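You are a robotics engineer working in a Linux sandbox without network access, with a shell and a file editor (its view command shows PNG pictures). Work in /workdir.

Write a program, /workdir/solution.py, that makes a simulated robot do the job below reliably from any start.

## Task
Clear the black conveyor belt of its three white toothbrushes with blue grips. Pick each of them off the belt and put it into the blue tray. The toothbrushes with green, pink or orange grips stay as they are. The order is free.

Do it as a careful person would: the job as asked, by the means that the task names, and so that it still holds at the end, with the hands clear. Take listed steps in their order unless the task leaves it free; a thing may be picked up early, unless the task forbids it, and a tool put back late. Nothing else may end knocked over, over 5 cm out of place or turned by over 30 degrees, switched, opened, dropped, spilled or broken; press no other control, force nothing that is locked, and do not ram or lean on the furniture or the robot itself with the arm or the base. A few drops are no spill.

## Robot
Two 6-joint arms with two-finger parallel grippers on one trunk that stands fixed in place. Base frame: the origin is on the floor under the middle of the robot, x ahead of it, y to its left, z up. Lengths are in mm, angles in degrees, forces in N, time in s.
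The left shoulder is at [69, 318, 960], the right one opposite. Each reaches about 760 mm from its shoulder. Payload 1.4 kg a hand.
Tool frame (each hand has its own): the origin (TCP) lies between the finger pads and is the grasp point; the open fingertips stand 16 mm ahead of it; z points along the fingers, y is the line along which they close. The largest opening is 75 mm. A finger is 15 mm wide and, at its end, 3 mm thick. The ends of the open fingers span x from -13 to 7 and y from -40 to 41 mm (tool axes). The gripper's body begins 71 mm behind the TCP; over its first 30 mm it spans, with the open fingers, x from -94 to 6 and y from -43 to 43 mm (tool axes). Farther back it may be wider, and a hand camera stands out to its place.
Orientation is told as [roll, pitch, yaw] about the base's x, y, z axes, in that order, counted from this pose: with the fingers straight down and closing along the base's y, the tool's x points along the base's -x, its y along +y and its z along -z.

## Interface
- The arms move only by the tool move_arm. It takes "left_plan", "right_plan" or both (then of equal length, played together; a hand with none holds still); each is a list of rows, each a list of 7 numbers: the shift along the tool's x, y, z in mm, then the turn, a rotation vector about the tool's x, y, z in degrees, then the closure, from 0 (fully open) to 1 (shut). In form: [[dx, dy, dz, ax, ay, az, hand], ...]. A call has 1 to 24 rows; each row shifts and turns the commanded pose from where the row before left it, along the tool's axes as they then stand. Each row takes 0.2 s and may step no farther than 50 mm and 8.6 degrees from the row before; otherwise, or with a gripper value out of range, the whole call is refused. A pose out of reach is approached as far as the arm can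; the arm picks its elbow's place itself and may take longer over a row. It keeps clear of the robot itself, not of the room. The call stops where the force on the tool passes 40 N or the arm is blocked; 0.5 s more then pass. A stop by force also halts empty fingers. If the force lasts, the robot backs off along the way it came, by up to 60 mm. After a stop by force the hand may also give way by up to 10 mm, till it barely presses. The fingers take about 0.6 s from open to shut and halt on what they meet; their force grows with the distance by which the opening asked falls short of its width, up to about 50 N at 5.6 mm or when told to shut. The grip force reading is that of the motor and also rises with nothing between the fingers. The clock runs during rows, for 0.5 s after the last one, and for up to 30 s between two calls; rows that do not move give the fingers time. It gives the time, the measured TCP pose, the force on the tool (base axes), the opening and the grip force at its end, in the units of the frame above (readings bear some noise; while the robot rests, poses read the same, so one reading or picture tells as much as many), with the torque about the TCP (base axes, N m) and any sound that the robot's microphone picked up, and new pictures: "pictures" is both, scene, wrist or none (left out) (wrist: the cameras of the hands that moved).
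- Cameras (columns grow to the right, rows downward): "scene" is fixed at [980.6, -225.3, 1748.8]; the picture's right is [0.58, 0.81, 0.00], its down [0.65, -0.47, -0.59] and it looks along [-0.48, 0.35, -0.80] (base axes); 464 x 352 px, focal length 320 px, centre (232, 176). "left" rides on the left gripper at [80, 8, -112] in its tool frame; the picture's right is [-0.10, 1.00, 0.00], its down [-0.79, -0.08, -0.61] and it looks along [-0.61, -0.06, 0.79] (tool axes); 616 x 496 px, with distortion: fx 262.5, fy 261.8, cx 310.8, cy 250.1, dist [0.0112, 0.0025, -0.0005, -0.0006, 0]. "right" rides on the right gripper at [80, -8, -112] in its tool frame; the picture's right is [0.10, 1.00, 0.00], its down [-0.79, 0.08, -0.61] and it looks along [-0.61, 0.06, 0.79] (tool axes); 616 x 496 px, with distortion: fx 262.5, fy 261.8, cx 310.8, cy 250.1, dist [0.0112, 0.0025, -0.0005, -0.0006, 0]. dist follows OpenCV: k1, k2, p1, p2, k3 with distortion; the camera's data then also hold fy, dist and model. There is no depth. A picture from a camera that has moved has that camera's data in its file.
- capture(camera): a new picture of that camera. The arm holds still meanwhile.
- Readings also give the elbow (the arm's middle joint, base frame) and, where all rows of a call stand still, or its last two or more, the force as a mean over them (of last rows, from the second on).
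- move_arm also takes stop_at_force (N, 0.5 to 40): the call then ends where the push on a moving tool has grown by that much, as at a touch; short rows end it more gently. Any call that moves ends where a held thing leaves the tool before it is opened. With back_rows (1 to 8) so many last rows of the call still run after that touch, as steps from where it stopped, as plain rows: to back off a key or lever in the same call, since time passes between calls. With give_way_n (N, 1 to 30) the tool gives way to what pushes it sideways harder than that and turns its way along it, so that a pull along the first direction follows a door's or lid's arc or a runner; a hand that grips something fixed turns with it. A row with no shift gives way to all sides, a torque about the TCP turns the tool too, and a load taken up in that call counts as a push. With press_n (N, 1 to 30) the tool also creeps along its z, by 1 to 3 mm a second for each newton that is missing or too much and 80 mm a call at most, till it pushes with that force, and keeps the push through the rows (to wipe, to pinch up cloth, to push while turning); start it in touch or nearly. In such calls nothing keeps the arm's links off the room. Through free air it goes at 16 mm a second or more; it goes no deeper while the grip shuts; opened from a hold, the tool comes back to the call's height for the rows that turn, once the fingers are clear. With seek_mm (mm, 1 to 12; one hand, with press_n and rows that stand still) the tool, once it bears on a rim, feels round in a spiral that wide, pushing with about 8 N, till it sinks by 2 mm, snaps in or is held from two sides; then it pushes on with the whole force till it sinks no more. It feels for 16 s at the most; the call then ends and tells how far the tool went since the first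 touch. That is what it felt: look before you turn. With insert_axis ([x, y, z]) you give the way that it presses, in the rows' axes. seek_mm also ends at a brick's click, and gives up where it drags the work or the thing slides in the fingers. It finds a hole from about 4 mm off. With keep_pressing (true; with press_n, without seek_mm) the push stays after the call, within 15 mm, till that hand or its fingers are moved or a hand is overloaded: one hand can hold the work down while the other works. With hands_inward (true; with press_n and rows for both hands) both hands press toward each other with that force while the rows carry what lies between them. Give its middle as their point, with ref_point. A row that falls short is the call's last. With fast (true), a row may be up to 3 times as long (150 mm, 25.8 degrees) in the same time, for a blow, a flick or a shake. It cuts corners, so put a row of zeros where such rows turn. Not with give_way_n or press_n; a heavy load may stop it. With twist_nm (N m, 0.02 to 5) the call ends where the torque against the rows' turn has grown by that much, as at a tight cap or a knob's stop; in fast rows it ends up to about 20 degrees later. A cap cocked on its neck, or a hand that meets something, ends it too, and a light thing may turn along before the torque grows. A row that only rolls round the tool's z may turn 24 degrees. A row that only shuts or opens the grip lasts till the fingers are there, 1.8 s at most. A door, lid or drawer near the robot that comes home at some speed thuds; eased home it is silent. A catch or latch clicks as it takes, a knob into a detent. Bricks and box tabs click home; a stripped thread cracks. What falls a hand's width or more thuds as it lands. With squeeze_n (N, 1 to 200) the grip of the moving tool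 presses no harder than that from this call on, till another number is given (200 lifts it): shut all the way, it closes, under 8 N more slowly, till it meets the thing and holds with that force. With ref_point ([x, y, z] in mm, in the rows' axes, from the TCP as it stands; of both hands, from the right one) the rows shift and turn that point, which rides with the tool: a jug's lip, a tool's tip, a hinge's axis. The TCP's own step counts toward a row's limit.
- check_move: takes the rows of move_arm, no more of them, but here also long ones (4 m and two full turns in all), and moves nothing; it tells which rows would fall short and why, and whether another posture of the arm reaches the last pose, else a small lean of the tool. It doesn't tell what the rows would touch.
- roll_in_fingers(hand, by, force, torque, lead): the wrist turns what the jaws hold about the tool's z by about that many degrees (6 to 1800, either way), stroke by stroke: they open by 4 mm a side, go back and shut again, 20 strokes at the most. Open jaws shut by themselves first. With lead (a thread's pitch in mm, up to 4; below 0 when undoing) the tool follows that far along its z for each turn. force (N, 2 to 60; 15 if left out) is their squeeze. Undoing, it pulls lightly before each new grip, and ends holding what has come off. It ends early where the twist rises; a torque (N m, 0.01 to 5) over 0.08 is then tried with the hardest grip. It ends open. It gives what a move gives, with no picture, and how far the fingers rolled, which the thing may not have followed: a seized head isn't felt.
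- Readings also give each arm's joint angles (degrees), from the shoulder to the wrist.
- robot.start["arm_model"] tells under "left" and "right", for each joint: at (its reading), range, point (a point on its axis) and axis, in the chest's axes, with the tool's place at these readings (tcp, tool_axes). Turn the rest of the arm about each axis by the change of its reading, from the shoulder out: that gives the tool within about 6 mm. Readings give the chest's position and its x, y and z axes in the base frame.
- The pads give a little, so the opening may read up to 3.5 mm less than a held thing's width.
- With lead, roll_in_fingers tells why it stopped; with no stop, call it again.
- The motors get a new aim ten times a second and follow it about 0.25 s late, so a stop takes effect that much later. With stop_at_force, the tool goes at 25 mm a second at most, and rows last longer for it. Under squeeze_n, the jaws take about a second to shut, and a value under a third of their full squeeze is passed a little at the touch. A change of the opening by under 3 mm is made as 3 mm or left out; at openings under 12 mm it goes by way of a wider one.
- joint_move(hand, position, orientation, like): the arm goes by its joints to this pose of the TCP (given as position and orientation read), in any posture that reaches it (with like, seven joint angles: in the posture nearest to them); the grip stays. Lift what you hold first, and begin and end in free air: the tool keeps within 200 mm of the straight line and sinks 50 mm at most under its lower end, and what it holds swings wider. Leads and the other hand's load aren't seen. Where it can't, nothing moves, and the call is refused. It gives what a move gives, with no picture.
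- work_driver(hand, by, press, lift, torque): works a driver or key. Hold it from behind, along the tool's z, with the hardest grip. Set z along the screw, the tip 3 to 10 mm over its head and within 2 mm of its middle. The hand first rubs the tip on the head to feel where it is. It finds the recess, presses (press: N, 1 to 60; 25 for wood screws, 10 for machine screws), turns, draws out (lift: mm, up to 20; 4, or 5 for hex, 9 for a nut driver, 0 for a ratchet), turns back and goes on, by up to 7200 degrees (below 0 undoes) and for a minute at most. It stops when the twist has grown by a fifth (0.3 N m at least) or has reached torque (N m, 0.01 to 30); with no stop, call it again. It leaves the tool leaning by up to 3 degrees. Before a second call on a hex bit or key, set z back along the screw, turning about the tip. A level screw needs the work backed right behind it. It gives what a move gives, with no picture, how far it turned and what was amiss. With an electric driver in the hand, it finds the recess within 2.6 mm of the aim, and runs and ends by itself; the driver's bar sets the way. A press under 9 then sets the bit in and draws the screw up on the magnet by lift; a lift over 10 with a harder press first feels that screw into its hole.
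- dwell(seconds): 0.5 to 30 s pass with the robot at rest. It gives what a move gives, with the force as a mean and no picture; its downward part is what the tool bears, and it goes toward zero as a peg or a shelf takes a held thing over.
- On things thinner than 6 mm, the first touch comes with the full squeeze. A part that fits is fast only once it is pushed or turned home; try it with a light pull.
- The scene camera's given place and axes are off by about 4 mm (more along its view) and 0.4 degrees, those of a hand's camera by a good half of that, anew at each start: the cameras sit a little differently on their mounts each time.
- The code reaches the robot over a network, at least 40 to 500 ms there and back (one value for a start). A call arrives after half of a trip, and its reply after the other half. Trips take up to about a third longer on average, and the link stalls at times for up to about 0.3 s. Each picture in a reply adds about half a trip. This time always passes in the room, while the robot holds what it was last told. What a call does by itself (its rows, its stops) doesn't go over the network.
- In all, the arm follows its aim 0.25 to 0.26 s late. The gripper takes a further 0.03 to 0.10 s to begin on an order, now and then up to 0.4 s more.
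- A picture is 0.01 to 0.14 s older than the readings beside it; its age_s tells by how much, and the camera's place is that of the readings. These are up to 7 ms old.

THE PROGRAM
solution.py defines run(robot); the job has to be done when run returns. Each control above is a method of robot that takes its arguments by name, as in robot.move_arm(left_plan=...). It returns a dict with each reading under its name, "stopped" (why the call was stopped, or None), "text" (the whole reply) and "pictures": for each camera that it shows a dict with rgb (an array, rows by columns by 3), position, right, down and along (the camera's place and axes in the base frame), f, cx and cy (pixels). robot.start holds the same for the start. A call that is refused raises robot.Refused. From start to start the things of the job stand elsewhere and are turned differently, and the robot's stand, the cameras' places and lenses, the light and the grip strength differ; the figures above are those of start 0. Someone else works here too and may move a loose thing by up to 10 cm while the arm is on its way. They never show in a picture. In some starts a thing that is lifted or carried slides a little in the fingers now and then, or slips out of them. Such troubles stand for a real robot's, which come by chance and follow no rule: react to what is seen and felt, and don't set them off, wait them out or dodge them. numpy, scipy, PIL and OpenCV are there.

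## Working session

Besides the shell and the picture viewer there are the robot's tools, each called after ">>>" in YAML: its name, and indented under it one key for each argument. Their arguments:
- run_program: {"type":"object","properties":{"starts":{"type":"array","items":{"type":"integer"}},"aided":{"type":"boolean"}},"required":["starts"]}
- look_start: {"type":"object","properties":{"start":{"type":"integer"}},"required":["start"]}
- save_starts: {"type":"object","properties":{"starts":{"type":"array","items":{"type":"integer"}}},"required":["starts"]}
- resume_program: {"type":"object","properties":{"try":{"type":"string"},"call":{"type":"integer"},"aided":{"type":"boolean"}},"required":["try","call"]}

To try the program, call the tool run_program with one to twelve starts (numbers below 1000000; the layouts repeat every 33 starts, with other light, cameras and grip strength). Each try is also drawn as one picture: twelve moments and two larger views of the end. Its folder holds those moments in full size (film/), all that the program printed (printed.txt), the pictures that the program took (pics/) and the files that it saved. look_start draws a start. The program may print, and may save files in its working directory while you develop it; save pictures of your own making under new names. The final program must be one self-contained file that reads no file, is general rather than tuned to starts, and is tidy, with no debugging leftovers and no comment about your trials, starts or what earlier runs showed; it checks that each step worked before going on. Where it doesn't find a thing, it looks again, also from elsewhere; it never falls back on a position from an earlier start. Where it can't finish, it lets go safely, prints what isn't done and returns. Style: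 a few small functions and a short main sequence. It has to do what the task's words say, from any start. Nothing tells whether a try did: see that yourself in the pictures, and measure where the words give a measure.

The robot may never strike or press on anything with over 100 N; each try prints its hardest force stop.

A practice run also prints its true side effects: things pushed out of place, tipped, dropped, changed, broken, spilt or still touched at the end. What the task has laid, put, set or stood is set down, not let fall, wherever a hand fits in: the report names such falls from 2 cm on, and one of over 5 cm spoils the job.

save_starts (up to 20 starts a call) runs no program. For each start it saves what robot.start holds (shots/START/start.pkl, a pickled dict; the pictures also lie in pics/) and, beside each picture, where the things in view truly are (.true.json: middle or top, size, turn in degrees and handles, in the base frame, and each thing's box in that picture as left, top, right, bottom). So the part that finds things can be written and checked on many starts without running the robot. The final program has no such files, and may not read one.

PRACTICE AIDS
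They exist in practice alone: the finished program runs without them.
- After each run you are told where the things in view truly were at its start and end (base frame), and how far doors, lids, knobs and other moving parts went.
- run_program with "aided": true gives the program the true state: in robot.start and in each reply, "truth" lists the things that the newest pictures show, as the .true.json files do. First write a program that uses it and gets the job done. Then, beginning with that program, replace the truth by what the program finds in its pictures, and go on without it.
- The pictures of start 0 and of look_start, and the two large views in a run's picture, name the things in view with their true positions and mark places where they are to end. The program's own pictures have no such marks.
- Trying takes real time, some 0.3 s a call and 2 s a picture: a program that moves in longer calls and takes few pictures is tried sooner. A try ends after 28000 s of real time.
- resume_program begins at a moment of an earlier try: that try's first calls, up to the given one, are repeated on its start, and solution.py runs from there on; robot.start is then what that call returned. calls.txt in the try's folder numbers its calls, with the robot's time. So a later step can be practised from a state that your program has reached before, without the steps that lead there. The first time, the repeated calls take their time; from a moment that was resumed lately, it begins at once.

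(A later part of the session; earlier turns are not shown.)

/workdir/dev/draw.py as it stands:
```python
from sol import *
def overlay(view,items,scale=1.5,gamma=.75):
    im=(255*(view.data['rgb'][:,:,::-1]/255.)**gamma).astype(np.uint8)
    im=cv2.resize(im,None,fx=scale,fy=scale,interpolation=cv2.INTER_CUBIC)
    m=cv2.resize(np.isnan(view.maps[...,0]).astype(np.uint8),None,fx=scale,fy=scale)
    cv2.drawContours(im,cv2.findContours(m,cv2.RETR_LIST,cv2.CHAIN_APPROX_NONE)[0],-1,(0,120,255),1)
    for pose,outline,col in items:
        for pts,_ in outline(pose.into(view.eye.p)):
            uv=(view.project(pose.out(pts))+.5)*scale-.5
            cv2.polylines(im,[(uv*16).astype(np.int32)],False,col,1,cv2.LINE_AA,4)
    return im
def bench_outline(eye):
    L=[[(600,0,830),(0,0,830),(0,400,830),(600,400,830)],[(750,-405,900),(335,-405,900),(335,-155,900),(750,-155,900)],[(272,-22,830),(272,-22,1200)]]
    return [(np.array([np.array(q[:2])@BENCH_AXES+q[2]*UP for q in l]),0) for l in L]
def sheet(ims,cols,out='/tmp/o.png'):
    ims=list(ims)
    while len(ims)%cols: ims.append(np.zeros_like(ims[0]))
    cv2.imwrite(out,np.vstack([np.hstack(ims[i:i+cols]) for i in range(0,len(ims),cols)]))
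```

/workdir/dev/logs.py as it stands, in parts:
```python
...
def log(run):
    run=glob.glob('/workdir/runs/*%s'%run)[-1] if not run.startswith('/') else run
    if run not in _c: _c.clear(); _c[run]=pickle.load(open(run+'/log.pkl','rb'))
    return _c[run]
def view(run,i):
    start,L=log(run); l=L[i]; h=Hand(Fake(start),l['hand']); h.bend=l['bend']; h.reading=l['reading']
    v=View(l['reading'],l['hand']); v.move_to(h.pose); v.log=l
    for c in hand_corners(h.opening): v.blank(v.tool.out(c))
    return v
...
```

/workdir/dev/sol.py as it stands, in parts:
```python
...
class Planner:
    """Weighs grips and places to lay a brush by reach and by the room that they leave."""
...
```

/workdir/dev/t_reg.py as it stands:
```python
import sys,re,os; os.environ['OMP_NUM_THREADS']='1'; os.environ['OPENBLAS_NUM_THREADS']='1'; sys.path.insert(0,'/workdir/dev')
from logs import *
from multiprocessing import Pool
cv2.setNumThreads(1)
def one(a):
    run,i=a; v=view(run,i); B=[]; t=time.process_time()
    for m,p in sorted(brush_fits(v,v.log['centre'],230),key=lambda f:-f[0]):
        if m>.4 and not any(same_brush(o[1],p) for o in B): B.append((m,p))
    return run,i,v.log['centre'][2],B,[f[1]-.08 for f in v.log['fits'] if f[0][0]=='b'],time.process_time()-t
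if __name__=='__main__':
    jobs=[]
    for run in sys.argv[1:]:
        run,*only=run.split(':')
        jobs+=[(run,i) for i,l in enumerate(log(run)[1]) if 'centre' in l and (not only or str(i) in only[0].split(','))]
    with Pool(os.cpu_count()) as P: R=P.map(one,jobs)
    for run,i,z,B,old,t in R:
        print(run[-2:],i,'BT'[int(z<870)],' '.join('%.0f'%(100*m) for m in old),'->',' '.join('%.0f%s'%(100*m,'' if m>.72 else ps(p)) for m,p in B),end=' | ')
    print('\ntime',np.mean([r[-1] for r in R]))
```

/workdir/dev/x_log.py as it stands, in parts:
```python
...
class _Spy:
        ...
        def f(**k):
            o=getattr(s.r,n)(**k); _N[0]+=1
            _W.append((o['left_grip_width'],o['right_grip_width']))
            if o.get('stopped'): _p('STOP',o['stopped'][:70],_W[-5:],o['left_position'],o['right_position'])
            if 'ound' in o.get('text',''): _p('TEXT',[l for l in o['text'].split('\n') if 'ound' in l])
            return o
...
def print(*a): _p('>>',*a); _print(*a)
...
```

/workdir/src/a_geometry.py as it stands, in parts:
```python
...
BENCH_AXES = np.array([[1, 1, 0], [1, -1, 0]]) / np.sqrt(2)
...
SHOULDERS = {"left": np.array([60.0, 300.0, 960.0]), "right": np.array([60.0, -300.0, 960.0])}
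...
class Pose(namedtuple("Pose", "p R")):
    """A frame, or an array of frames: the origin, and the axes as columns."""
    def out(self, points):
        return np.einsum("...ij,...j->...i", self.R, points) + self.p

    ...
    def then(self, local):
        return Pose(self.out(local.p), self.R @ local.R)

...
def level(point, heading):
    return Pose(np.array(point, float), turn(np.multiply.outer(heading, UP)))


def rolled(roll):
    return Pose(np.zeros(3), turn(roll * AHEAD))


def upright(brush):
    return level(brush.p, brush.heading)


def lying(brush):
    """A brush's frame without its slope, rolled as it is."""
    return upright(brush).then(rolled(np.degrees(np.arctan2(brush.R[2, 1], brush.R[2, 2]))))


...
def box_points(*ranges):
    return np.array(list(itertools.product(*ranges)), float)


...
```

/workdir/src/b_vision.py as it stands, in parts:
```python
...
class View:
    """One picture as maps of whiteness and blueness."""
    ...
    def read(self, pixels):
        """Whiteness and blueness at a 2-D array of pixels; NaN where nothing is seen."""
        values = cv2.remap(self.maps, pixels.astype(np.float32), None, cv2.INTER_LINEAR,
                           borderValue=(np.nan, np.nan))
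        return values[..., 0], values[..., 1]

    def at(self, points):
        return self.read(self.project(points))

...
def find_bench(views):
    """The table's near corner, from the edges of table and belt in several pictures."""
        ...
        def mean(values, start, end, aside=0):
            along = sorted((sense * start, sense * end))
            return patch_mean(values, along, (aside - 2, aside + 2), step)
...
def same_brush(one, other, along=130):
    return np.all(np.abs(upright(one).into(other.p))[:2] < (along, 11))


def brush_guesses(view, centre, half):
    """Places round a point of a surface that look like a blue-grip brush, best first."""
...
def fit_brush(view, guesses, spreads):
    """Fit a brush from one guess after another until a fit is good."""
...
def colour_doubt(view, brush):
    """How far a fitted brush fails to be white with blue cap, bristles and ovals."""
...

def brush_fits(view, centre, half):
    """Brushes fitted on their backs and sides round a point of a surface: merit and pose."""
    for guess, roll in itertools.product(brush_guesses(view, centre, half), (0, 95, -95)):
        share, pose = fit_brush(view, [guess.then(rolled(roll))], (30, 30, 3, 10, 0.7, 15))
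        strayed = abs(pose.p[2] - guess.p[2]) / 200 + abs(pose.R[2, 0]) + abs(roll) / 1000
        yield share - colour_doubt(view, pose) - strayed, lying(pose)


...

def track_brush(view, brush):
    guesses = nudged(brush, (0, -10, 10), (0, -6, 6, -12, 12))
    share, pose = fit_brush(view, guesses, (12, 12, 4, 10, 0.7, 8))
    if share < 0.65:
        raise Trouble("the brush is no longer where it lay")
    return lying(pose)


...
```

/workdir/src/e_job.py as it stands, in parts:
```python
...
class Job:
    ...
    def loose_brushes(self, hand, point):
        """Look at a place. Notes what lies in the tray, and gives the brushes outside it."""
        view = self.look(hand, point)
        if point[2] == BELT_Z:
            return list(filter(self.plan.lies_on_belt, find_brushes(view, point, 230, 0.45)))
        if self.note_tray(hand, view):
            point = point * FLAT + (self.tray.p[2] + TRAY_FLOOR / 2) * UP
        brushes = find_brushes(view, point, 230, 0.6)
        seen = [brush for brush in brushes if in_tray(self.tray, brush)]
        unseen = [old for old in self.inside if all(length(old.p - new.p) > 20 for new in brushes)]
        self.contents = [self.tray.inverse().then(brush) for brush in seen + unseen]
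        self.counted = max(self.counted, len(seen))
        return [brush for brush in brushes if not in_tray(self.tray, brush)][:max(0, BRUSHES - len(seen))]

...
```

View /tmp/o.png

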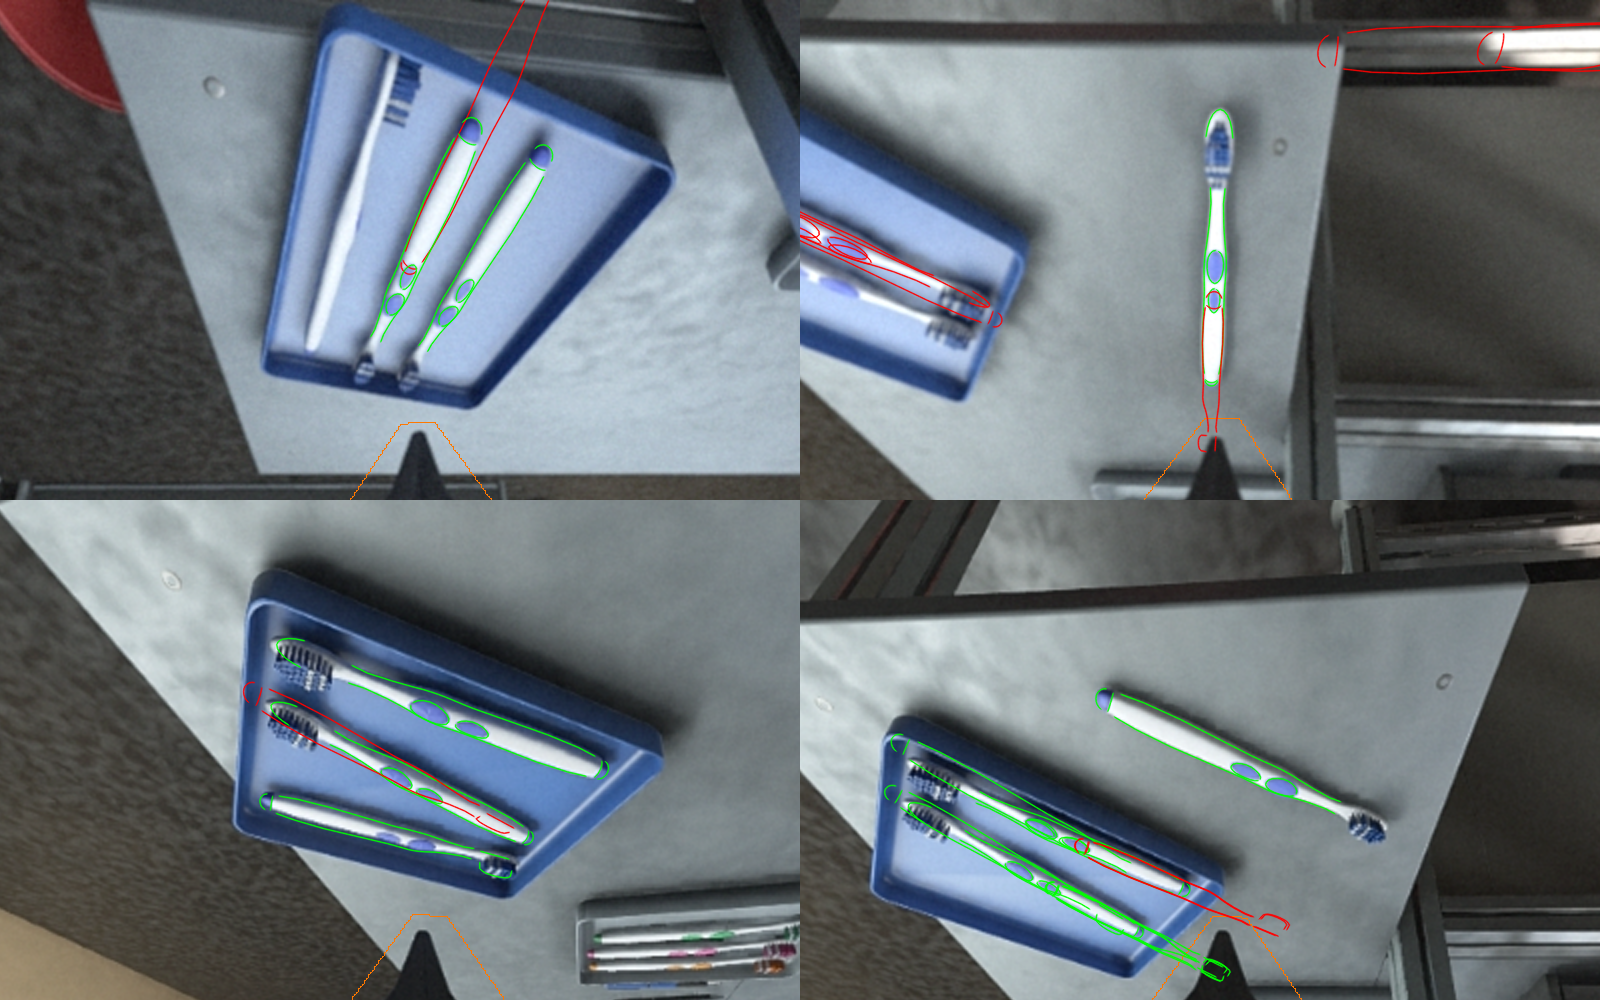

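```bash
cd /workdir && cat > dev/ed.py <<'EOF'
def sub(f,*pairs):
    s=open(f).read()
    for a,b in pairs:
        assert s.count(a)==1,(f,a,s.count(a)); s=s.replace(a,b)
    open(f,'w').write(s)
def cut(f,a,b,new):
    s=open(f).read(); i=s.index(a); j=s.index(b,i) if b else len(s); open(f,'w').write(s[:i]+new+s[j:])
G,V,M,P,J=('/workdir/src/'+n for n in ('a_geometry.py','b_vision.py','c_motion.py','d_plan.py','e_job.py'))
EOF
cd dev && python - <<'EOF'
from ed import *
cut(V,'def brush_fits','def track_brush','''def neck_doubt(view, brush):
    """How far a fitted brush's neck fails to stand out pale against the ground on both sides."""
    neck = brush.out(box_points(range(32, 59, 2), [0], [-2]))
    white, blue = view.at(neck + np.outer((0, -12, 12), upright(brush).R[:, 1])[:, None])
    pale = white - blue
    return 0.25 * (1 - np.mean(pale[0] > np.fmax(pale[1], pale[2]) + 0.03))


def brush_fits(view, centre, half, expected):
    """Brushes fitted on their backs and sides round a point of a surface: merit and pose."""
    guesses = brush_guesses(view, centre, half) + [upright(brush) for brush in expected]
    for guess, roll in itertools.product(guesses, (0, 95, -95)):
        share, pose = fit_brush(view, [guess.then(rolled(roll))], (30, 30, 3, 10, 0.7, 15))
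        strayed = abs(pose.p[2] - guess.p[2]) / 200 + abs(pose.R[2, 0]) + abs(roll) / 1000
        known = any(same_brush(brush, pose, 15) and brush.R[:, 0] @ pose.R[:, 0] > 0.95
                    for brush in expected)
        doubt = colour_doubt(view, pose) + neck_doubt(view, pose) + strayed
        yield share - doubt + 0.2 * known, lying(pose)


def find_brushes(view, centre, half, least, expected=()):
    brushes = []
    for merit, pose in sorted(brush_fits(view, centre, half, expected), key=lambda fit: -fit[0]):
        if merit > least and not any(same_brush(other, pose) for other in brushes):
            brushes.append(pose)
    return brushes


''')
sub(J,('find_brushes(view, point, 230, 0.6)','find_brushes(view, point, 230, 0.58, self.inside)'))
sub('t_reg.py',("230)","230,())"))
EOF
cd ..; dev/mk.sh; python dev/t_reg.py 013_start{0,1,2,3,4,5}
```

```text
t0 4 B 90 88 87 -> 90 88 87 | t0 7 B 87 86 84 -> 87 86 84 | t0 12 T 91 -> 91 | t0 13 T 91 -> 89 | t0 21 T 69 58 -> 73 66(709,-57,834 h-31 p0.0 r-12) | t0 22 B 92 88 -> 92 88 | t0 28 T 91 -> 91 | t0 29 T 92 -> 92 | t1 4 B 92 88 85 -> 92 88 85 | t1 9 T 77 -> 74 | t1 10 B 88 84 -> 88 84 | t1 15 T 74 73 -> 75 73 | t1 16 B 84 -> 84 | t1 18 B 47 -> 56(494,563,908 h-121 p0.0 r104) | t1 19 B 57 -> 57(493,562,909 h-121 p0.0 r94) | t1 20 B 59 -> 43(492,556,909 h-121 p0.0 r117) | t1 21 B 77 -> 71(492,562,909 h-121 p0.0 r90) | t1 26 T 79 -> 77 75 | t1 27 B  ->  | t1 28 B 60 ->  | t1 30 B 61 ->  | t1 32 B 55 ->  | t1 33 B  ->  | t1 34 B 57 ->  | t1 35 B  ->  | t1 36 T 77 -> 76 66(538,17,841 h-60 p0.0 r5) | t1 37 T 78 -> 76 74 | t1 38 T 45 -> 45(536,13,842 h-60 p0.0 r11) | t1 39 T 63 60 50 -> 69(466,-2,845 h120 p0.0 r-4) 63(505,7,845 h-59 p0.0 r10) 60(535,25,845 h-59 p0.0 r6) | t1 40 T 62 62 -> 62(507,5,844 h-59 p0.0 r10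) 62(537,23,844 h-59 p0.0 r5) 44(485,-27,841 h-58 p0.0 r-99) | t1 41 T 62 62 -> 62(537,20,848 h-60 p0.0 r9) 62(508,3,847 h-60 p0.0 r9) 42(483,-22,846 h122 p0.0 r19) | t2 4 B 96 90 90 -> 96 90 90 | t2 12 T 86 -> 83 | t2 13 B 92 90 -> 92 90 | t2 18 T 86 84 -> 84 82 | t2 19 B 89 -> 89 | t2 24 T 88 87 85 -> 87 85 84 | t2 25 B  ->  | t3 4 B 89 86 85 -> 89 86 85 | t3 9 T 90 -> 87 | t3 10 B 85 84 -> 85 84 | t3 15 T 87 82 -> 91 82 | t3 16 B 84 48 -> 84 | t3 35 T 88 82 73 -> 88 82 72 | t3 36 B 57 ->  | t4 4 B 92 90 88 -> 92 90 88 | t4 9 T 93 -> 93 | t4 10 T 88 -> 88 | t4 15 T 85 -> 85 | t4 16 B 91 88 -> 91 88 | t4 19 B 88 86 -> 88 86 | t4 25 T 93 -> 93 | t4 26 T 90 -> 90 | t4 31 T 88 84 -> 88 84 | t4 32 B 87 -> 87 | t4 38 T 91 59 -> 91 53(602,-174,841 h103 p0.0 r110) | t4 39 T 83 47 -> 83 47(620,-151,829 h100 p0.0 r4) | t4 44 T 84 84 71 -> 84 84 71(569,-166,839 h-79 p0.0 r12) 48(558,-179,852 h92 p0.0 r-1) | t4 45 B  ->  | t5 4 B 96 89 86 -> 96 89 86 | t5 11 T 69 -> 69(626,-64,842 h-93 p0.0 r3) | t5 12 B 90 84 -> 90 84 | t5 15 B 94 68 -> 94 83 | t5 20 T 70 69 -> 70(579,-73,835 h-85 p0.0 r19) 69(628,-61,841 h-92 p0.0 r2) 51(563,-83,835 h99 p0.0 r42) | t5 21 B 85 -> 85 | t5 32 T 94 88 72 -> 74 72(451,-10,834 h105 p0.0 r-8) 71(581,-72,833 h-83 p0.0 r-18) | t5 33 T 74 69 64 60 -> 74 67(564,-57,842 h-77 p0.0 r31) 66(618,-52,842 h-91 p0.0 r26) | t5 38 T 76 68 66 -> 76 68(664,-41,851 h99 p0.0 r12) 66(558,-58,847 h-81 p0.0 r10) | t5 39 B  ->  | 
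time 5.321715313260867
```

>>> run_program:
  starts: [33,36,38,41,43,58,62,63]

```text
start 33: the program ran to its end; ended at 375 s after 214 calls; force stops 0; side effects: none; picture: runs/015_start33/film.png
truly, at the start (base frame, mm): blank toothbrush middle [552.0, 481.0, 909.0], turned 45.0 degrees; blue tray middle [705.0, -73.0, 841.0], turned -117.0 degrees; blank toothbrush middle [515.0, 528.0, 909.0], turned -150.0 degrees; blank toothbrush middle [436.0, 622.0, 909.0], turned 59.0 degrees
truly, at the end (base frame, mm): blank toothbrush middle [691.0, -105.0, 843.0], turned -30.0 degrees; blue tray middle [705.0, -74.0, 841.0], turned -117.0 degrees; blank toothbrush middle [525.0, 44.0, 839.0], turned 81.0 degrees; blank toothbrush middle [717.0, -62.0, 843.0], turned -30.0 degrees
Done: the brushes lie in the blue tray.

start 36: the program ran to its end; ended at 233 s after 131 calls; force stops 0; side effects: none; picture: runs/015_start36/film.png
truly, at the start (base frame, mm): blank toothbrush middle [533.0, 492.0, 909.0], turned -138.0 degrees; blue tray middle [611.0, -58.0, 841.0], turned 76.0 degrees; blank toothbrush middle [408.0, 564.0, 909.0], turned -134.0 degrees; blank toothbrush middle [431.0, 530.0, 909.0], turned 45.0 degrees
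truly, at the end (base frame, mm): blank toothbrush middle [623.0, -36.0, 843.0], turned 166.0 degrees; blue tray middle [612.0, -56.0, 841.0], turned 76.0 degrees; blank toothbrush middle [625.0, -9.0, 843.0], turned 165.0 degrees; blank toothbrush middle [615.0, -68.0, 843.0], turned -14.0 degrees
Setback: the brush is no longer where it lay
Done: the brushes lie in the blue tray.

start 38: the program ran to its end; ended at 250 s after 129 calls; force stops 0; side effects: none; picture: runs/015_start38/film.png
truly, at the start (base frame, mm): blank toothbrush middle [494.0, 474.0, 909.0], turned -151.0 degrees; blue tray middle [624.0, -55.0, 841.0], turned 7.0 degrees; blank toothbrush middle [473.0, 532.0, 909.0], turned 46.0 degrees; blank toothbrush middle [379.0, 574.0, 909.0], turned 37.0 degrees
truly, at the end (base frame, mm): blank toothbrush middle [578.0, -59.0, 843.0], turned 99.0 degrees; blue tray middle [622.0, -56.0, 841.0], turned 8.0 degrees; blank toothbrush middle [638.0, -63.0, 843.0], turned -85.0 degrees; blank toothbrush middle [608.0, -63.0, 843.0], turned -85.0 degrees
Setback: the brush is no longer where it lay
Done: the brushes lie in the blue tray.

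start 41: the program ran to its end; ended at 408 s after 196 calls; force stops 0; side effects: brush on the floor; brush was dropped, not set down; blank toothbrush was let fall 87 cm into its place; picture: runs/015_start41/film.png
truly, at the start (base frame, mm): blank toothbrush middle [576.0, 394.0, 909.0], turned -131.0 degrees; blue tray middle [694.0, -82.0, 841.0], turned 101.0 degrees; blank toothbrush middle [501.0, 457.0, 909.0], turned 31.0 degrees; blank toothbrush middle [486.0, 555.0, 909.0], turned 39.0 degrees
truly, at the end (base frame, mm): blank toothbrush middle [694.0, -103.0, 843.0], turned 11.0 degrees; blue tray middle [694.0, -82.0, 841.0], turned 101.0 degrees; blank toothbrush middle [697.0, -69.0, 843.0], turned 11.0 degrees
truly, parts that move: printer-side guard door turns from 0 (shut) to 100 (open) degrees: 100 at the start, 100 to 100 on the way, 100 at the end
Setback: the left hand was stopped: stopped in row 6 (left hand): the held thing left the tool; the commanded pose is now the measured one
Done: the brushes lie in the blue tray.

start 43: the program ran to its end; ended at 428 s after 249 calls; force stops 0; side effects: none; picture: runs/015_start43/film.png
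truly, at the start (base frame, mm): blank toothbrush middle [552.0, 481.0, 909.0], turned 45.0 degrees; blue tray middle [648.0, -118.0, 841.0], turned -124.0 degrees; blank toothbrush middle [541.0, 564.0, 909.0], turned 60.0 degrees; blank toothbrush middle [483.0, 626.0, 909.0], turned -135.0 degrees
truly, at the end (base frame, mm): blank toothbrush middle [657.0, -116.0, 843.0], turned -32.0 degrees; blue tray middle [648.0, -122.0, 841.0], turned -124.0 degrees; blank toothbrush middle [639.0, -142.0, 843.0], turned -33.0 degrees; blank toothbrush middle [625.0, -167.0, 843.0], turned 149.0 degrees
Done: the brushes lie in the blue tray.

start 58: the program ran to its end; ended at 419 s after 226 calls; force stops 0; side effects: none; picture: runs/015_start58/film.png
truly, at the start (base frame, mm): blank toothbrush middle [632.0, 478.0, 909.0], turned 67.0 degrees; blue tray middle [667.0, -56.0, 841.0], turned 144.0 degrees; blank toothbrush middle [547.0, 504.0, 909.0], turned -126.0 degrees; blank toothbrush middle [493.0, 590.0, 909.0], turned 29.0 degrees
truly, at the end (base frame, mm): blank toothbrush middle [630.0, -24.0, 843.0], turned 51.0 degrees; blue tray middle [662.0, -56.0, 841.0], turned 144.0 degrees; blank toothbrush middle [642.0, -44.0, 843.0], turned -132.0 degrees; blank toothbrush middle [673.0, -62.0, 843.0], turned 54.0 degrees; printer-side guard door middle [-152.0, 458.0, 1221.0], turned to 100.0 degrees (shut 0.0, open 100.0)
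truly, parts that move: printer-side guard door turns from 0 (shut) to 100 (open) degrees: 100 at the start, 100 to 100 on the way, 100 at the end
Setback: the brush came down on something
Done: the brushes lie in the blue tray.

start 62: the program ran to its end; ended at 457 s after 245 calls; force stops 0; side effects: none; picture: runs/015_start62/film.png
truly, at the start (base frame, mm): blank toothbrush middle [536.0, 462.0, 909.0], turned -145.0 degrees; blue tray middle [619.0, -144.0, 841.0], turned 7.0 degrees; blank toothbrush middle [458.0, 501.0, 909.0], turned -128.0 degrees; blank toothbrush middle [438.0, 602.0, 909.0], turned 74.0 degrees
truly, at the end (base frame, mm): blank toothbrush middle [561.0, -150.0, 843.0], turned -83.0 degrees; blue tray middle [619.0, -144.0, 841.0], turned 7.0 degrees; blank toothbrush middle [597.0, -147.0, 843.0], turned -82.0 degrees; blank toothbrush middle [632.0, -142.0, 843.0], turned 98.0 degrees
Done: the brushes lie in the blue tray.

start 63: the program ran to its end; ended at 242 s after 130 calls; force stops 0; side effects: none; picture: runs/015_start63/film.png
truly, at the start (base frame, mm): blank toothbrush middle [516.0, 445.0, 909.0], turned 45.0 degrees; blue tray middle [506.0, 26.0, 841.0], turned 153.0 degrees; blank toothbrush middle [506.0, 534.0, 909.0], turned -131.0 degrees; blank toothbrush middle [520.0, 624.0, 909.0], turned 45.0 degrees
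truly, at the end (base frame, mm): blank toothbrush middle [485.0, 44.0, 843.0], turned 43.0 degrees; blue tray middle [503.0, 29.0, 841.0], turned 153.0 degrees; blank toothbrush middle [558.0, -2.0, 843.0], turned 64.0 degrees; blank toothbrush middle [515.0, 22.0, 843.0], turned 49.0 degrees
Setback: the brush is no longer where it lay
Done: the brushes lie in the blue tray.
```

```bash
cd /workdir && tail -22 runs/015_start33/trace.txt | cut -c1-220; echo; grep -n -B14 -A12 STOP runs/015_start41/trace.txt | cut -c1-330; tail -5 runs/015_start41/trace.txt | cut -c1-220; grep -H held runs/015_*/trace.txt | cut -c10-120
```

```text
[154] lay 2.5 (0,43,11 h180 p-0 r0) roll 30
[156] #31 ttray 1.00 [-0.1  2.8  6. ] (717,-75,828 h153 p-0 r-1)
[158] #32 ttray 0.98 [1.6 0.7 1. ] (715,-75,829 h153 p-0 r-1)
[162] lower -1/0/16.3 -1/0/11.8 0/1/7.2 1/2/3.7 rot [ 0.7 -0.4 -0. ] Fz 1.8
[168] #33 tray 1.00 (712,-68,828 h153 p-1 r1)
[168] #33 brushes 0.97(698,-97,839 h-28 p0 r-5) 0.96(723,-54,840 h-29 p0 r-7) 0.93(740,-1,838 h148 p0 r42)
[171] #34 brushes 0.89(513,535,909 h-150 p0 r-2)
[171] choose left (513,535,909 h-150 p0 r-2) grip(-29,0,10 t-30 r0)
[174] #35 track 0.92 [-0.2 -1.3  0.3] (513,536,909 h-150 p0 r-1)
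[176] #36 track 0.92 [ 0.3 -0.5  0.8] (513,536,910 h-150 p0 r-1)
[182] lower 1/0/13.9 1/0/7.3 0/0/1.0 0/-0/0.5 0/1/0.1 0/1/0.4 rot [-0.1 -0.3 -0.2] Fz 0.5
[183] width 12.2
[189] #38 tray 0.95 (710,-69,835 h153 p-0 r1)
[189] lay 8.9 (223,-15,9 h-73 p1 r0) roll -10
[201] lower -2/3/17.7 -1/1/10.8 -1/1/7.5 0/1/3.8 0/2/0.5 1/3/0.1 1/3/0.2 1/3/0.4 rot [ 1.2 -0.3  0.4] Fz 2.4
[207] #41 tray 1.00 (707,-75,832 h153 p-0 r1)
[207] #41 brushes 0.90(521,46,843 h81 p0 r-7)
[207] choose right (521,46,843 h81 p0 r-7) grip(-57,0,10 t35 r0)
[210] #42 tray 1.00 (718,-72,823 h153 p-1 r0)
[210] #42 brushes 1.02(729,-57,835 h-30 p0 r-15) 0.96(704,-100,834 h-30 p0 r-10) 0.89(530,44,834 h81 p0 r-5) 0.76(744,-6,834 h150 p0 r-13)
[213] #43 brushes
[214] >> Done: the brushes lie in the blue tray.

1-[6] bend [-1.   0.5 -1.6]
2-[13] bend [-0.3 -3.1  2. ]
3-[14] #s tray 1.00 (695,-91,830 h11 p-0 r0)
4-[14] #3 tray 0.99 (738,-97,808 h11 p-0 r-1)
5-[16] #4 brushes 0.95(507,459,908 h31 p0 r0) 0.94(491,554,910 h39 p0 r2) 0.79(587,399,903 h-130 p0 r2)
6-[16] choose left (507,459,908 h31 p0 r0) grip(-24,0,10 t20 r0)
7-[19] #5 track 0.95 [ 2.1 -2.9 -3.5] (510,458,905 h31 p0 r-0)
8-[21] #6 track 0.94 [ 0.2  0.1 -1. ] (510,458,904 h31 p0 r0)
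9-[28] lower 2/0/16.9 -0/-0/10.5 -0/-0/5.9 -0/0/1.2 0/0/1.0 0/-0/0.6 -0/0/1.0 rot [-0.2 -1.  -0.5] Fz 1.7
10-[29] width 11.7
11:[33] STOP stopped in row 6 (left hand): the held thing left the tool; the comman [(11.7, 0.0), (11.7, 0.0), (11.7, 0.0), (11.7, 0.0), (0.0, 0.0)] [314.7, 384.8, 1009.7] [280.6, -314.5, 1020.6]
12-[33] >> Setback: the left hand was stopped: stopped in row 6 (left hand): the held thing left the tool; the commanded pose is now the measured one
13-[35] #8 brushes 0.94(489,555,910 h40 p0 r1) 0.76(586,400,903 h-130 p0 r2)
14-[35] choose left (489,555,910 h40 p0 r1) grip(-24,0,10 t20 r0)
15-[38] #9 track 0.95 [ 4.9 -1.2 -2.8] (494,557,907 h40 p0 r1)
16-[40] #10 track 0.95 [ 1.3  0.1 -1.5] (495,558,905 h40 p0 r0)
17-[48] lower -1/-1/16.9 -0/-1/12.6 0/-1/7.8 1/-1/3.2 1/-1/0.7 1/-1/0.6 1/-1/0.3 1/-1/0.6 rot [-0.2 -1.4 -0.5] Fz 2.7
18-[49] width 11.7
19-[55] #12 tray 0.99 (718,-80,823 h12 p-0 r-1)
20-[55] lay 7.3 (-200,126,8 h28 p0 r0) roll -10
21-[66] lower 1/0/14.8 1/-1/11.8 1/0/6.6 0/0/6.5 1/0/6.3 1/0/6.2 1/0/6.7 rot [-0.6 -0.6 -0.3] Fz 2.7
22-[72] #15 tray 0.99 (724,-86,815 h11 p-1 r-1)
23-[72] #15 brushes 0.88(504,1,832 h39 p0 r-8)
[193] #41 tray 1.00 (720,-81,822 h12 p0 r-1)
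[193] #41 brushes 1.00(717,-65,836 h12 p0 r1) 0.91(712,-99,838 h11 p0 r-3) 0.53(735,-106,829 h-163 p0 r0)
[195] #42 tray 1.00 (721,-87,817 h11 p-0 r-2)
[195] #42 brushes 0.99(717,-71,833 h12 p0 r0) 0.91(709,-105,836 h12 p0 r-1) 0.62(734,-112,826 h-165 p0 r-3)
[196] >> Done: the brushes lie in the blue tray.
start38/trace.txt:[115] #26 held 0.93 grip(19,0,10 t-35 r0) nominal 0.88
start41/trace.txt:[33] STOP stopped in row 6 (left hand): the held thing left the tool; the comman [(11.7, 0.0)
start41/trace.txt:[33] >> Setback: the left hand was stopped: stopped in row 6 (left hand): the held thing left
start41/trace.txt:[94] #20 held 0.96 grip(-65,0,9 t40 r0) nominal 0.92
start41/trace.txt:[96] #21 held 0.95 grip(-65,0,9 t40 r0) nominal 0.82
start41/trace.txt:[131] #28 held 0.96 grip(15,0,10 t-35 r0) nominal 0.92
start41/trace.txt:[170] #35 held 0.97 grip(-55,0,9 t40 r0) nominal 0.91
start43/trace.txt:[36] #8 held 0.84 grip(-23,0,10 t25 r0) nominal 0.78
start43/trace.txt:[76] #16 held 0.98 grip(-52,0,10 t30 r0) nominal 0.74
start43/trace.txt:[78] #17 held 0.96 grip(-54,0,10 t30 r0) nominal 0.80
start43/trace.txt:[153] #31 held 0.99 grip(-24,0,10 t30 r0) nominal 0.87
start43/trace.txt:[155] #32 held 0.97 grip(-24,0,10 t30 r0) nominal 0.80
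start43/trace.txt:[234] #47 held 0.97 grip(15,0,10 t-35 r0) nominal 0.92
start58/trace.txt:[75] #16 held 0.99 grip(-59,0,10 t35 r0) nominal 0.94
start58/trace.txt:[77] #17 held 0.98 grip(-59,0,10 t35 r0) nominal 0.93
start62/trace.txt:[36] #8 held 0.91 grip(-22,0,10 t20 r0) nominal 0.82
start62/trace.txt:[151] #31 held 0.96 grip(-13,0,10 t-25 r0) nominal 0.90
start62/trace.txt:[153] #32 held 0.88 grip(-15,0,10 t-28 r0) nominal 0.76
start62/trace.txt:[228] #46 held 0.89 grip(-15,0,10 t-28 r0) nominal 0.75
start62/trace.txt:[230] #47 held 0.90 grip(-15,0,10 t-28 r0) nominal 0.85
start63/trace.txt:[45] #12 held 0.95 grip(-31,0,10 t-30 r0) nominal 0.89
```

View /workdir/runs/015_start41/film.png

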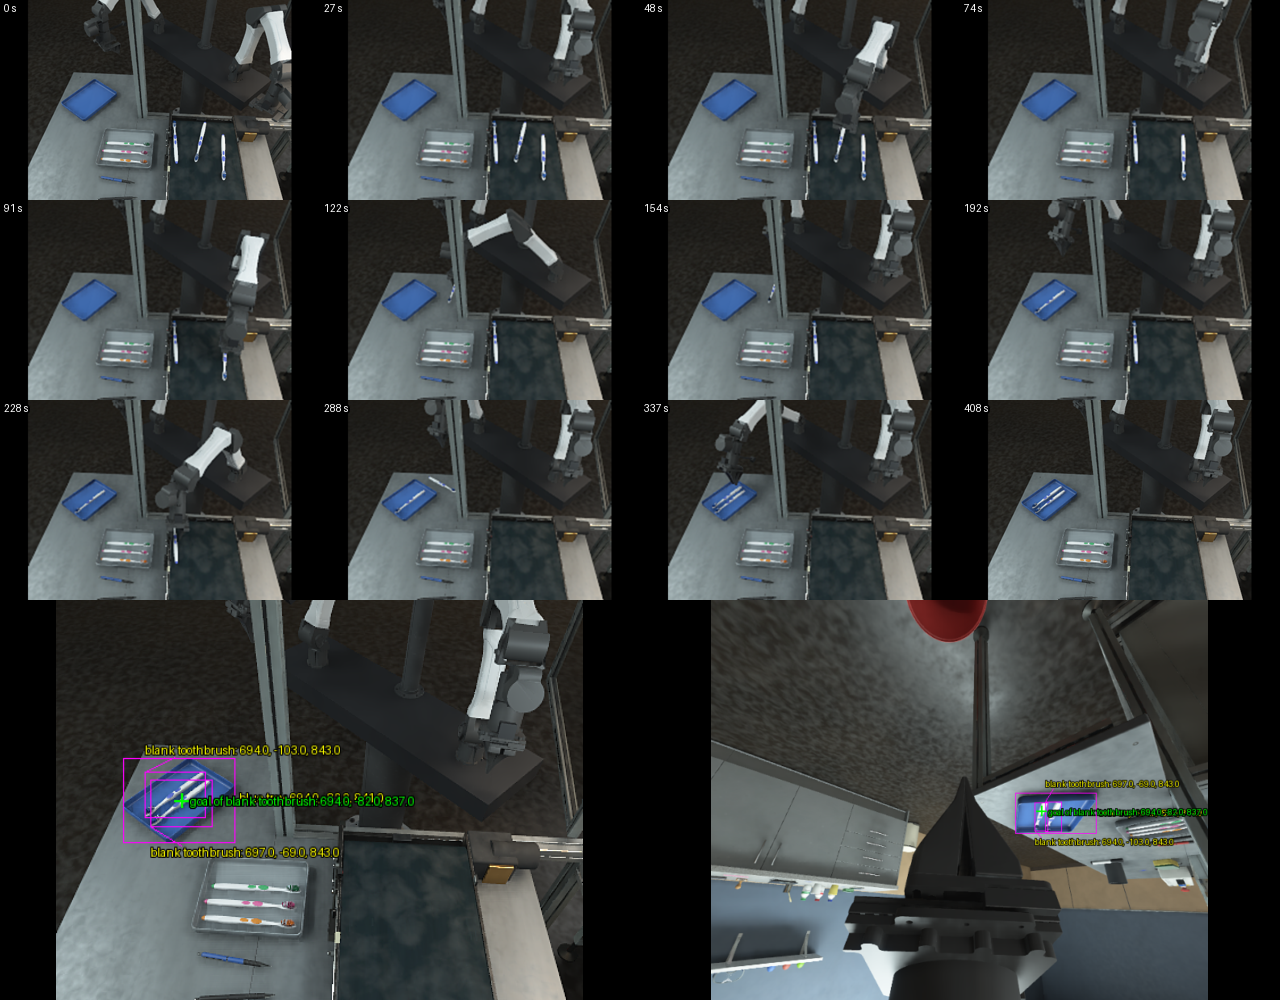

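```bash
cd /workdir && sed -n 27,36p runs/015_start41/calls.txt | cut -c1-260; for r in 012_start0:40 012_start0:94 012_start25:71; do echo $r; n=${r#*:}; sed -n "$((n-3)),$((n+1))p" runs/${r%:*}/calls.txt | cut -c1-200; done; python - <<'EOF'
import sys; sys.path.insert(0,'/workdir/dev')
from logs import *
run='015_start41'
vs=[view(run,i) for i in range(4)]
c=find_bench(vs+[View(log(run)[0],'scene')]); print('corner',c)
P=Planner([],c); print('post',P.post,'shoulder uv',BENCH_AXES@(SHOULDERS['left']-c))
for p in ((510,458,905),(315,385,1010)): print(p,BENCH_AXES@(np.array(p)-c))
ims=[overlay(view(run,i),[(level(c,0),bench_outline,(0,255,0))],1.2) for i in (2,4,7,8)]
sheet(ims,2)
EOF
```

```text
27 54.0 s move_arm
28 55.0 s move_arm
29 56.6 s move_arm
30 57.6 s move_arm
31 59.0 s move_arm
32 60.4 s move_arm
33 62.9 s move_arm
34 64.5 s move_arm
35 65.6 s move_arm
36 74.4 s move_arm
012_start0:40
37 65.6 s move_arm
38 67.2 s move_arm
39 68.5 s move_arm
40 70.3 s move_arm
41 71.7 s move_arm
012_start0:94
91 165.2 s move_arm
92 166.4 s move_arm
93 167.6 s move_arm
94 170.1 s move_arm
95 171.5 s move_arm
012_start25:71
68 139.7 s move_arm
69 141.1 s move_arm
70 142.4 s move_arm
71 144.9 s move_arm
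72 146.5 s move_arm
corner [362.7 -30.4   0.0]
post [539.5 177.5   0.0] shoulder uv [ 19.6 -447.7]
(510, 458, 905) [449.5 -241.2]
(315, 385, 1010) [260.0 -327.5]
```

View /tmp/o.png

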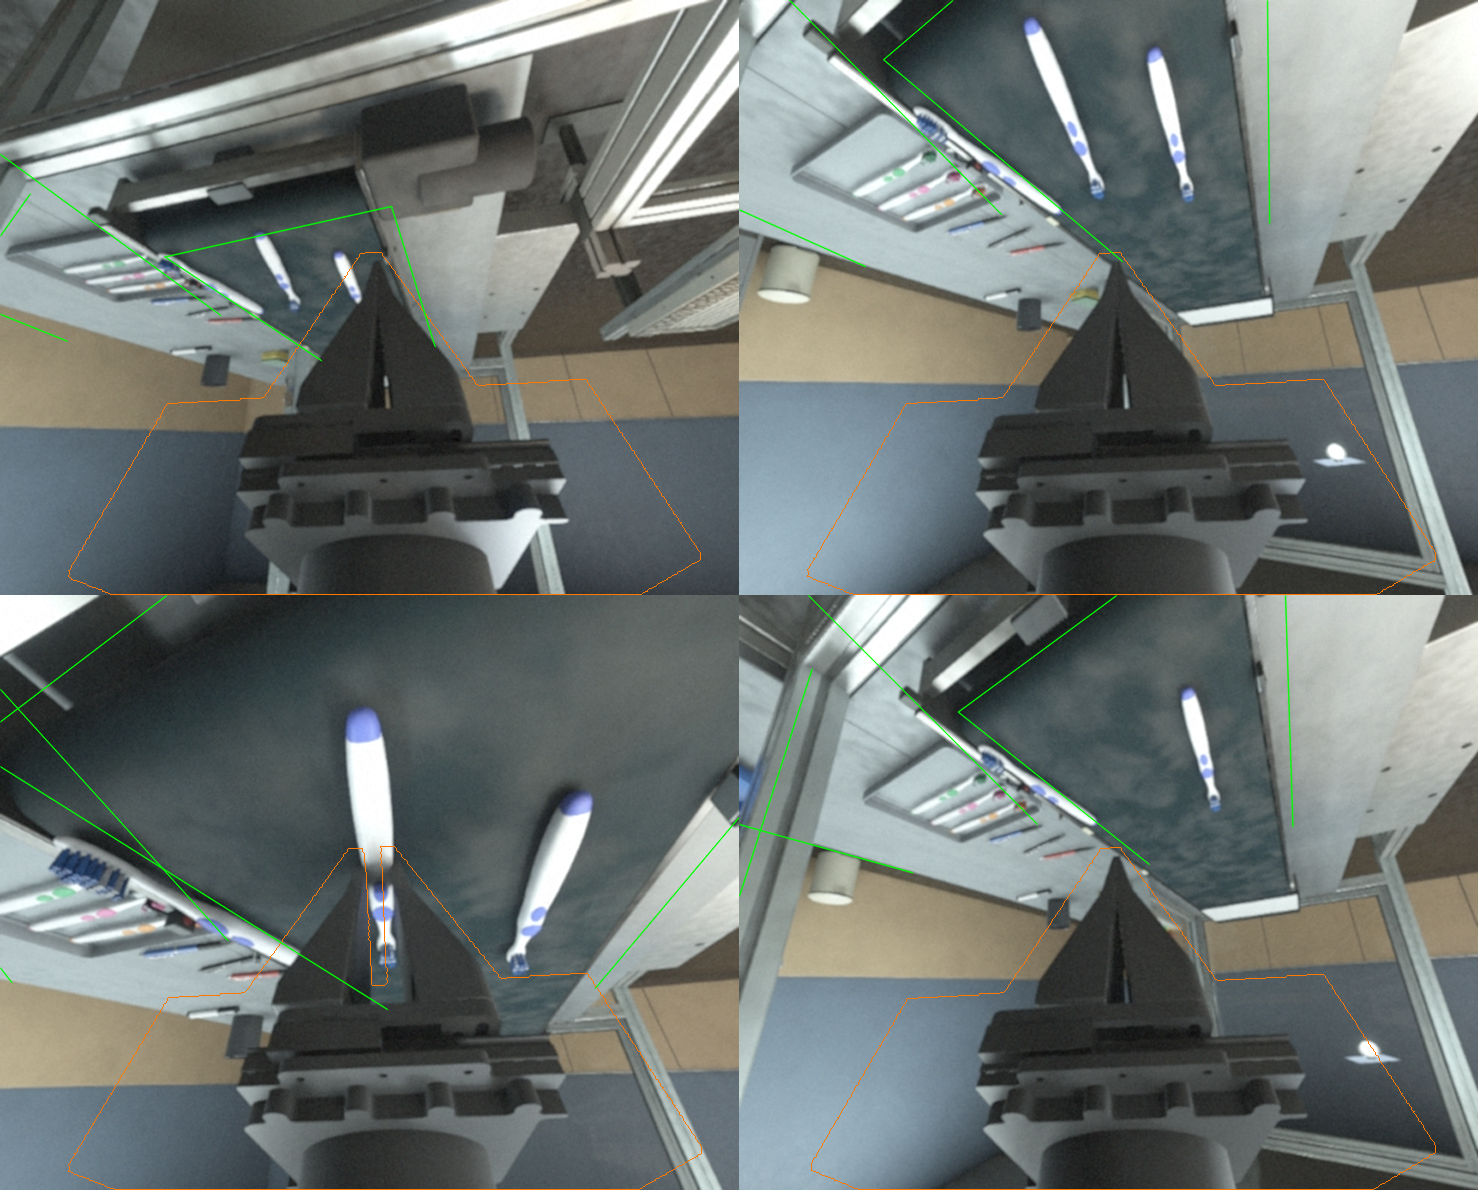

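```bash
cd /workdir && grep -h "brushes" runs/015_start33/trace.txt | cut -c1-200 | grep -v ",9[01][0-9] h"; python - <<'EOF'
import sys; sys.path.insert(0,'/workdir/dev')
from logs import *
ims=[]
for run,i in (('015_start33',33),('015_start33',42),('015_start41',42),('015_start63',-2)):
    v=view(run,i)
    items=[(Pose(*f[3]),getattr(sol,f[0]),(0,255,0) if f[1]>.66 else (0,0,255)) for f in v.log['fits'] if f[1]>.5 and f[0][0]=='b']
    ims.append(overlay(v,items,2,.9)[:500,200:1000])
sheet(ims,2)
EOF
for s in 36 38 43 58 62 63; do echo $s; grep -h "brushes" runs/015_start$s/trace.txt | grep -v ",9[01][0-9] h" | sed -E 's/ p-?0 / /g; s/ brushes//' | cut -c1-150 | grep "(" | tail -4; done
```

```text
[57] #11 brushes 0.93(496,69,842 h39 p0 r-5)
[60] #12 brushes 0.91(503,64,836 h39 p0 r2)
[93] #18 brushes 0.95(727,-55,838 h-29 p0 r-9) 0.73(749,-2,835 h148 p0 r46)
[134] #26 brushes 0.91(495,69,841 h39 p0 r-5)
[137] #27 brushes 1.04(731,-58,833 h-30 p0 r-4) 0.92(502,65,835 h39 p0 r2)
[168] #33 brushes 0.97(698,-97,839 h-28 p0 r-5) 0.96(723,-54,840 h-29 p0 r-7) 0.93(740,-1,838 h148 p0 r42)
[207] #41 brushes 0.90(521,46,843 h81 p0 r-7)
[210] #42 brushes 1.02(729,-57,835 h-30 p0 r-15) 0.96(704,-100,834 h-30 p0 r-10) 0.89(530,44,834 h81 p0 r-5) 0.76(744,-6,834 h150 p0 r-13)
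[213] #43 brushes
[214] >> Done: the brushes lie in the blue tray.
36
[58] #14 1.08(601,-76,849 h-14 r-3)
[93] #21 1.08(599,-77,849 h-14 r-4) 1.03(612,-46,847 h166 r5)
[127] #28 1.07(599,-77,849 h-14 r-5) 1.05(614,-18,846 h165 r4) 1.03(613,-46,846 h166 r6)
38
[50] #11 0.95(655,-69,838 h-84 r-14)
[91] #20 0.99(619,-65,841 h-83 r14) 0.95(651,-64,841 h-83 r-8)
[125] #27 0.97(617,-65,842 h-83 r10) 0.94(649,-65,841 h-83 r-9) 0.94(591,-66,838 h99 r-16)
43
[169] #33 1.05(643,-138,843 h-32 r3) 0.95(664,-109,840 h-31 r-11)
[210] #41 0.89(640,-142,842 h-32 r0) 0.86(507,72,836 h-139 r6) 0.63(661,-118,839 h-31 r-10)
[213] #42 0.98(651,-135,836 h-33 r11) 0.93(671,-108,835 h-32 r9) 0.83(510,81,838 h-140 r1)
[245] #48 1.01(632,-166,842 h149 r-15) 0.97(644,-141,843 h-32 r8) 0.95(664,-113,841 h-31 r-8)
58
[131] #26 0.88(541,41,839 h-140 r6) 0.83(671,-65,846 h55 r83)
[134] #27 0.98(677,-60,849 h55 r1) 0.65(543,50,847 h-141 r1)
[179] #36 1.04(645,-48,851 h-132 r6) 0.99(673,-68,852 h54 r-3)
[222] #44 1.09(626,-24,846 h52 r-8) 1.05(672,-61,846 h54 r-11) 0.87(649,-48,842 h-126 r-13)
62
[166] #33 1.09(632,-140,843 h97 r-8) 1.06(597,-143,842 h-81 r9)
[206] #41 0.88(457,43,835 h-142 r4) 0.55(611,-158,837 h-77 r71)
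[209] #42 0.97(594,-140,844 h-82 r9) 0.95(637,-137,838 h97 r-9) 0.86(444,46,838 h-143 r-2)
[241] #48 1.09(632,-140,843 h97 r-8) 1.07(561,-146,842 h-82 r8) 1.07(598,-143,842 h-81 r9)
63
[58] #14 1.08(551,-11,847 h63 r-8)
[92] #21 1.12(507,15,847 h48 r-5) 1.11(552,-9,847 h63 r-8)
[127] #28 1.13(506,16,848 h49 r-6) 1.12(477,38,848 h43 r-4) 1.12(551,-8,848 h63 r-8)
```

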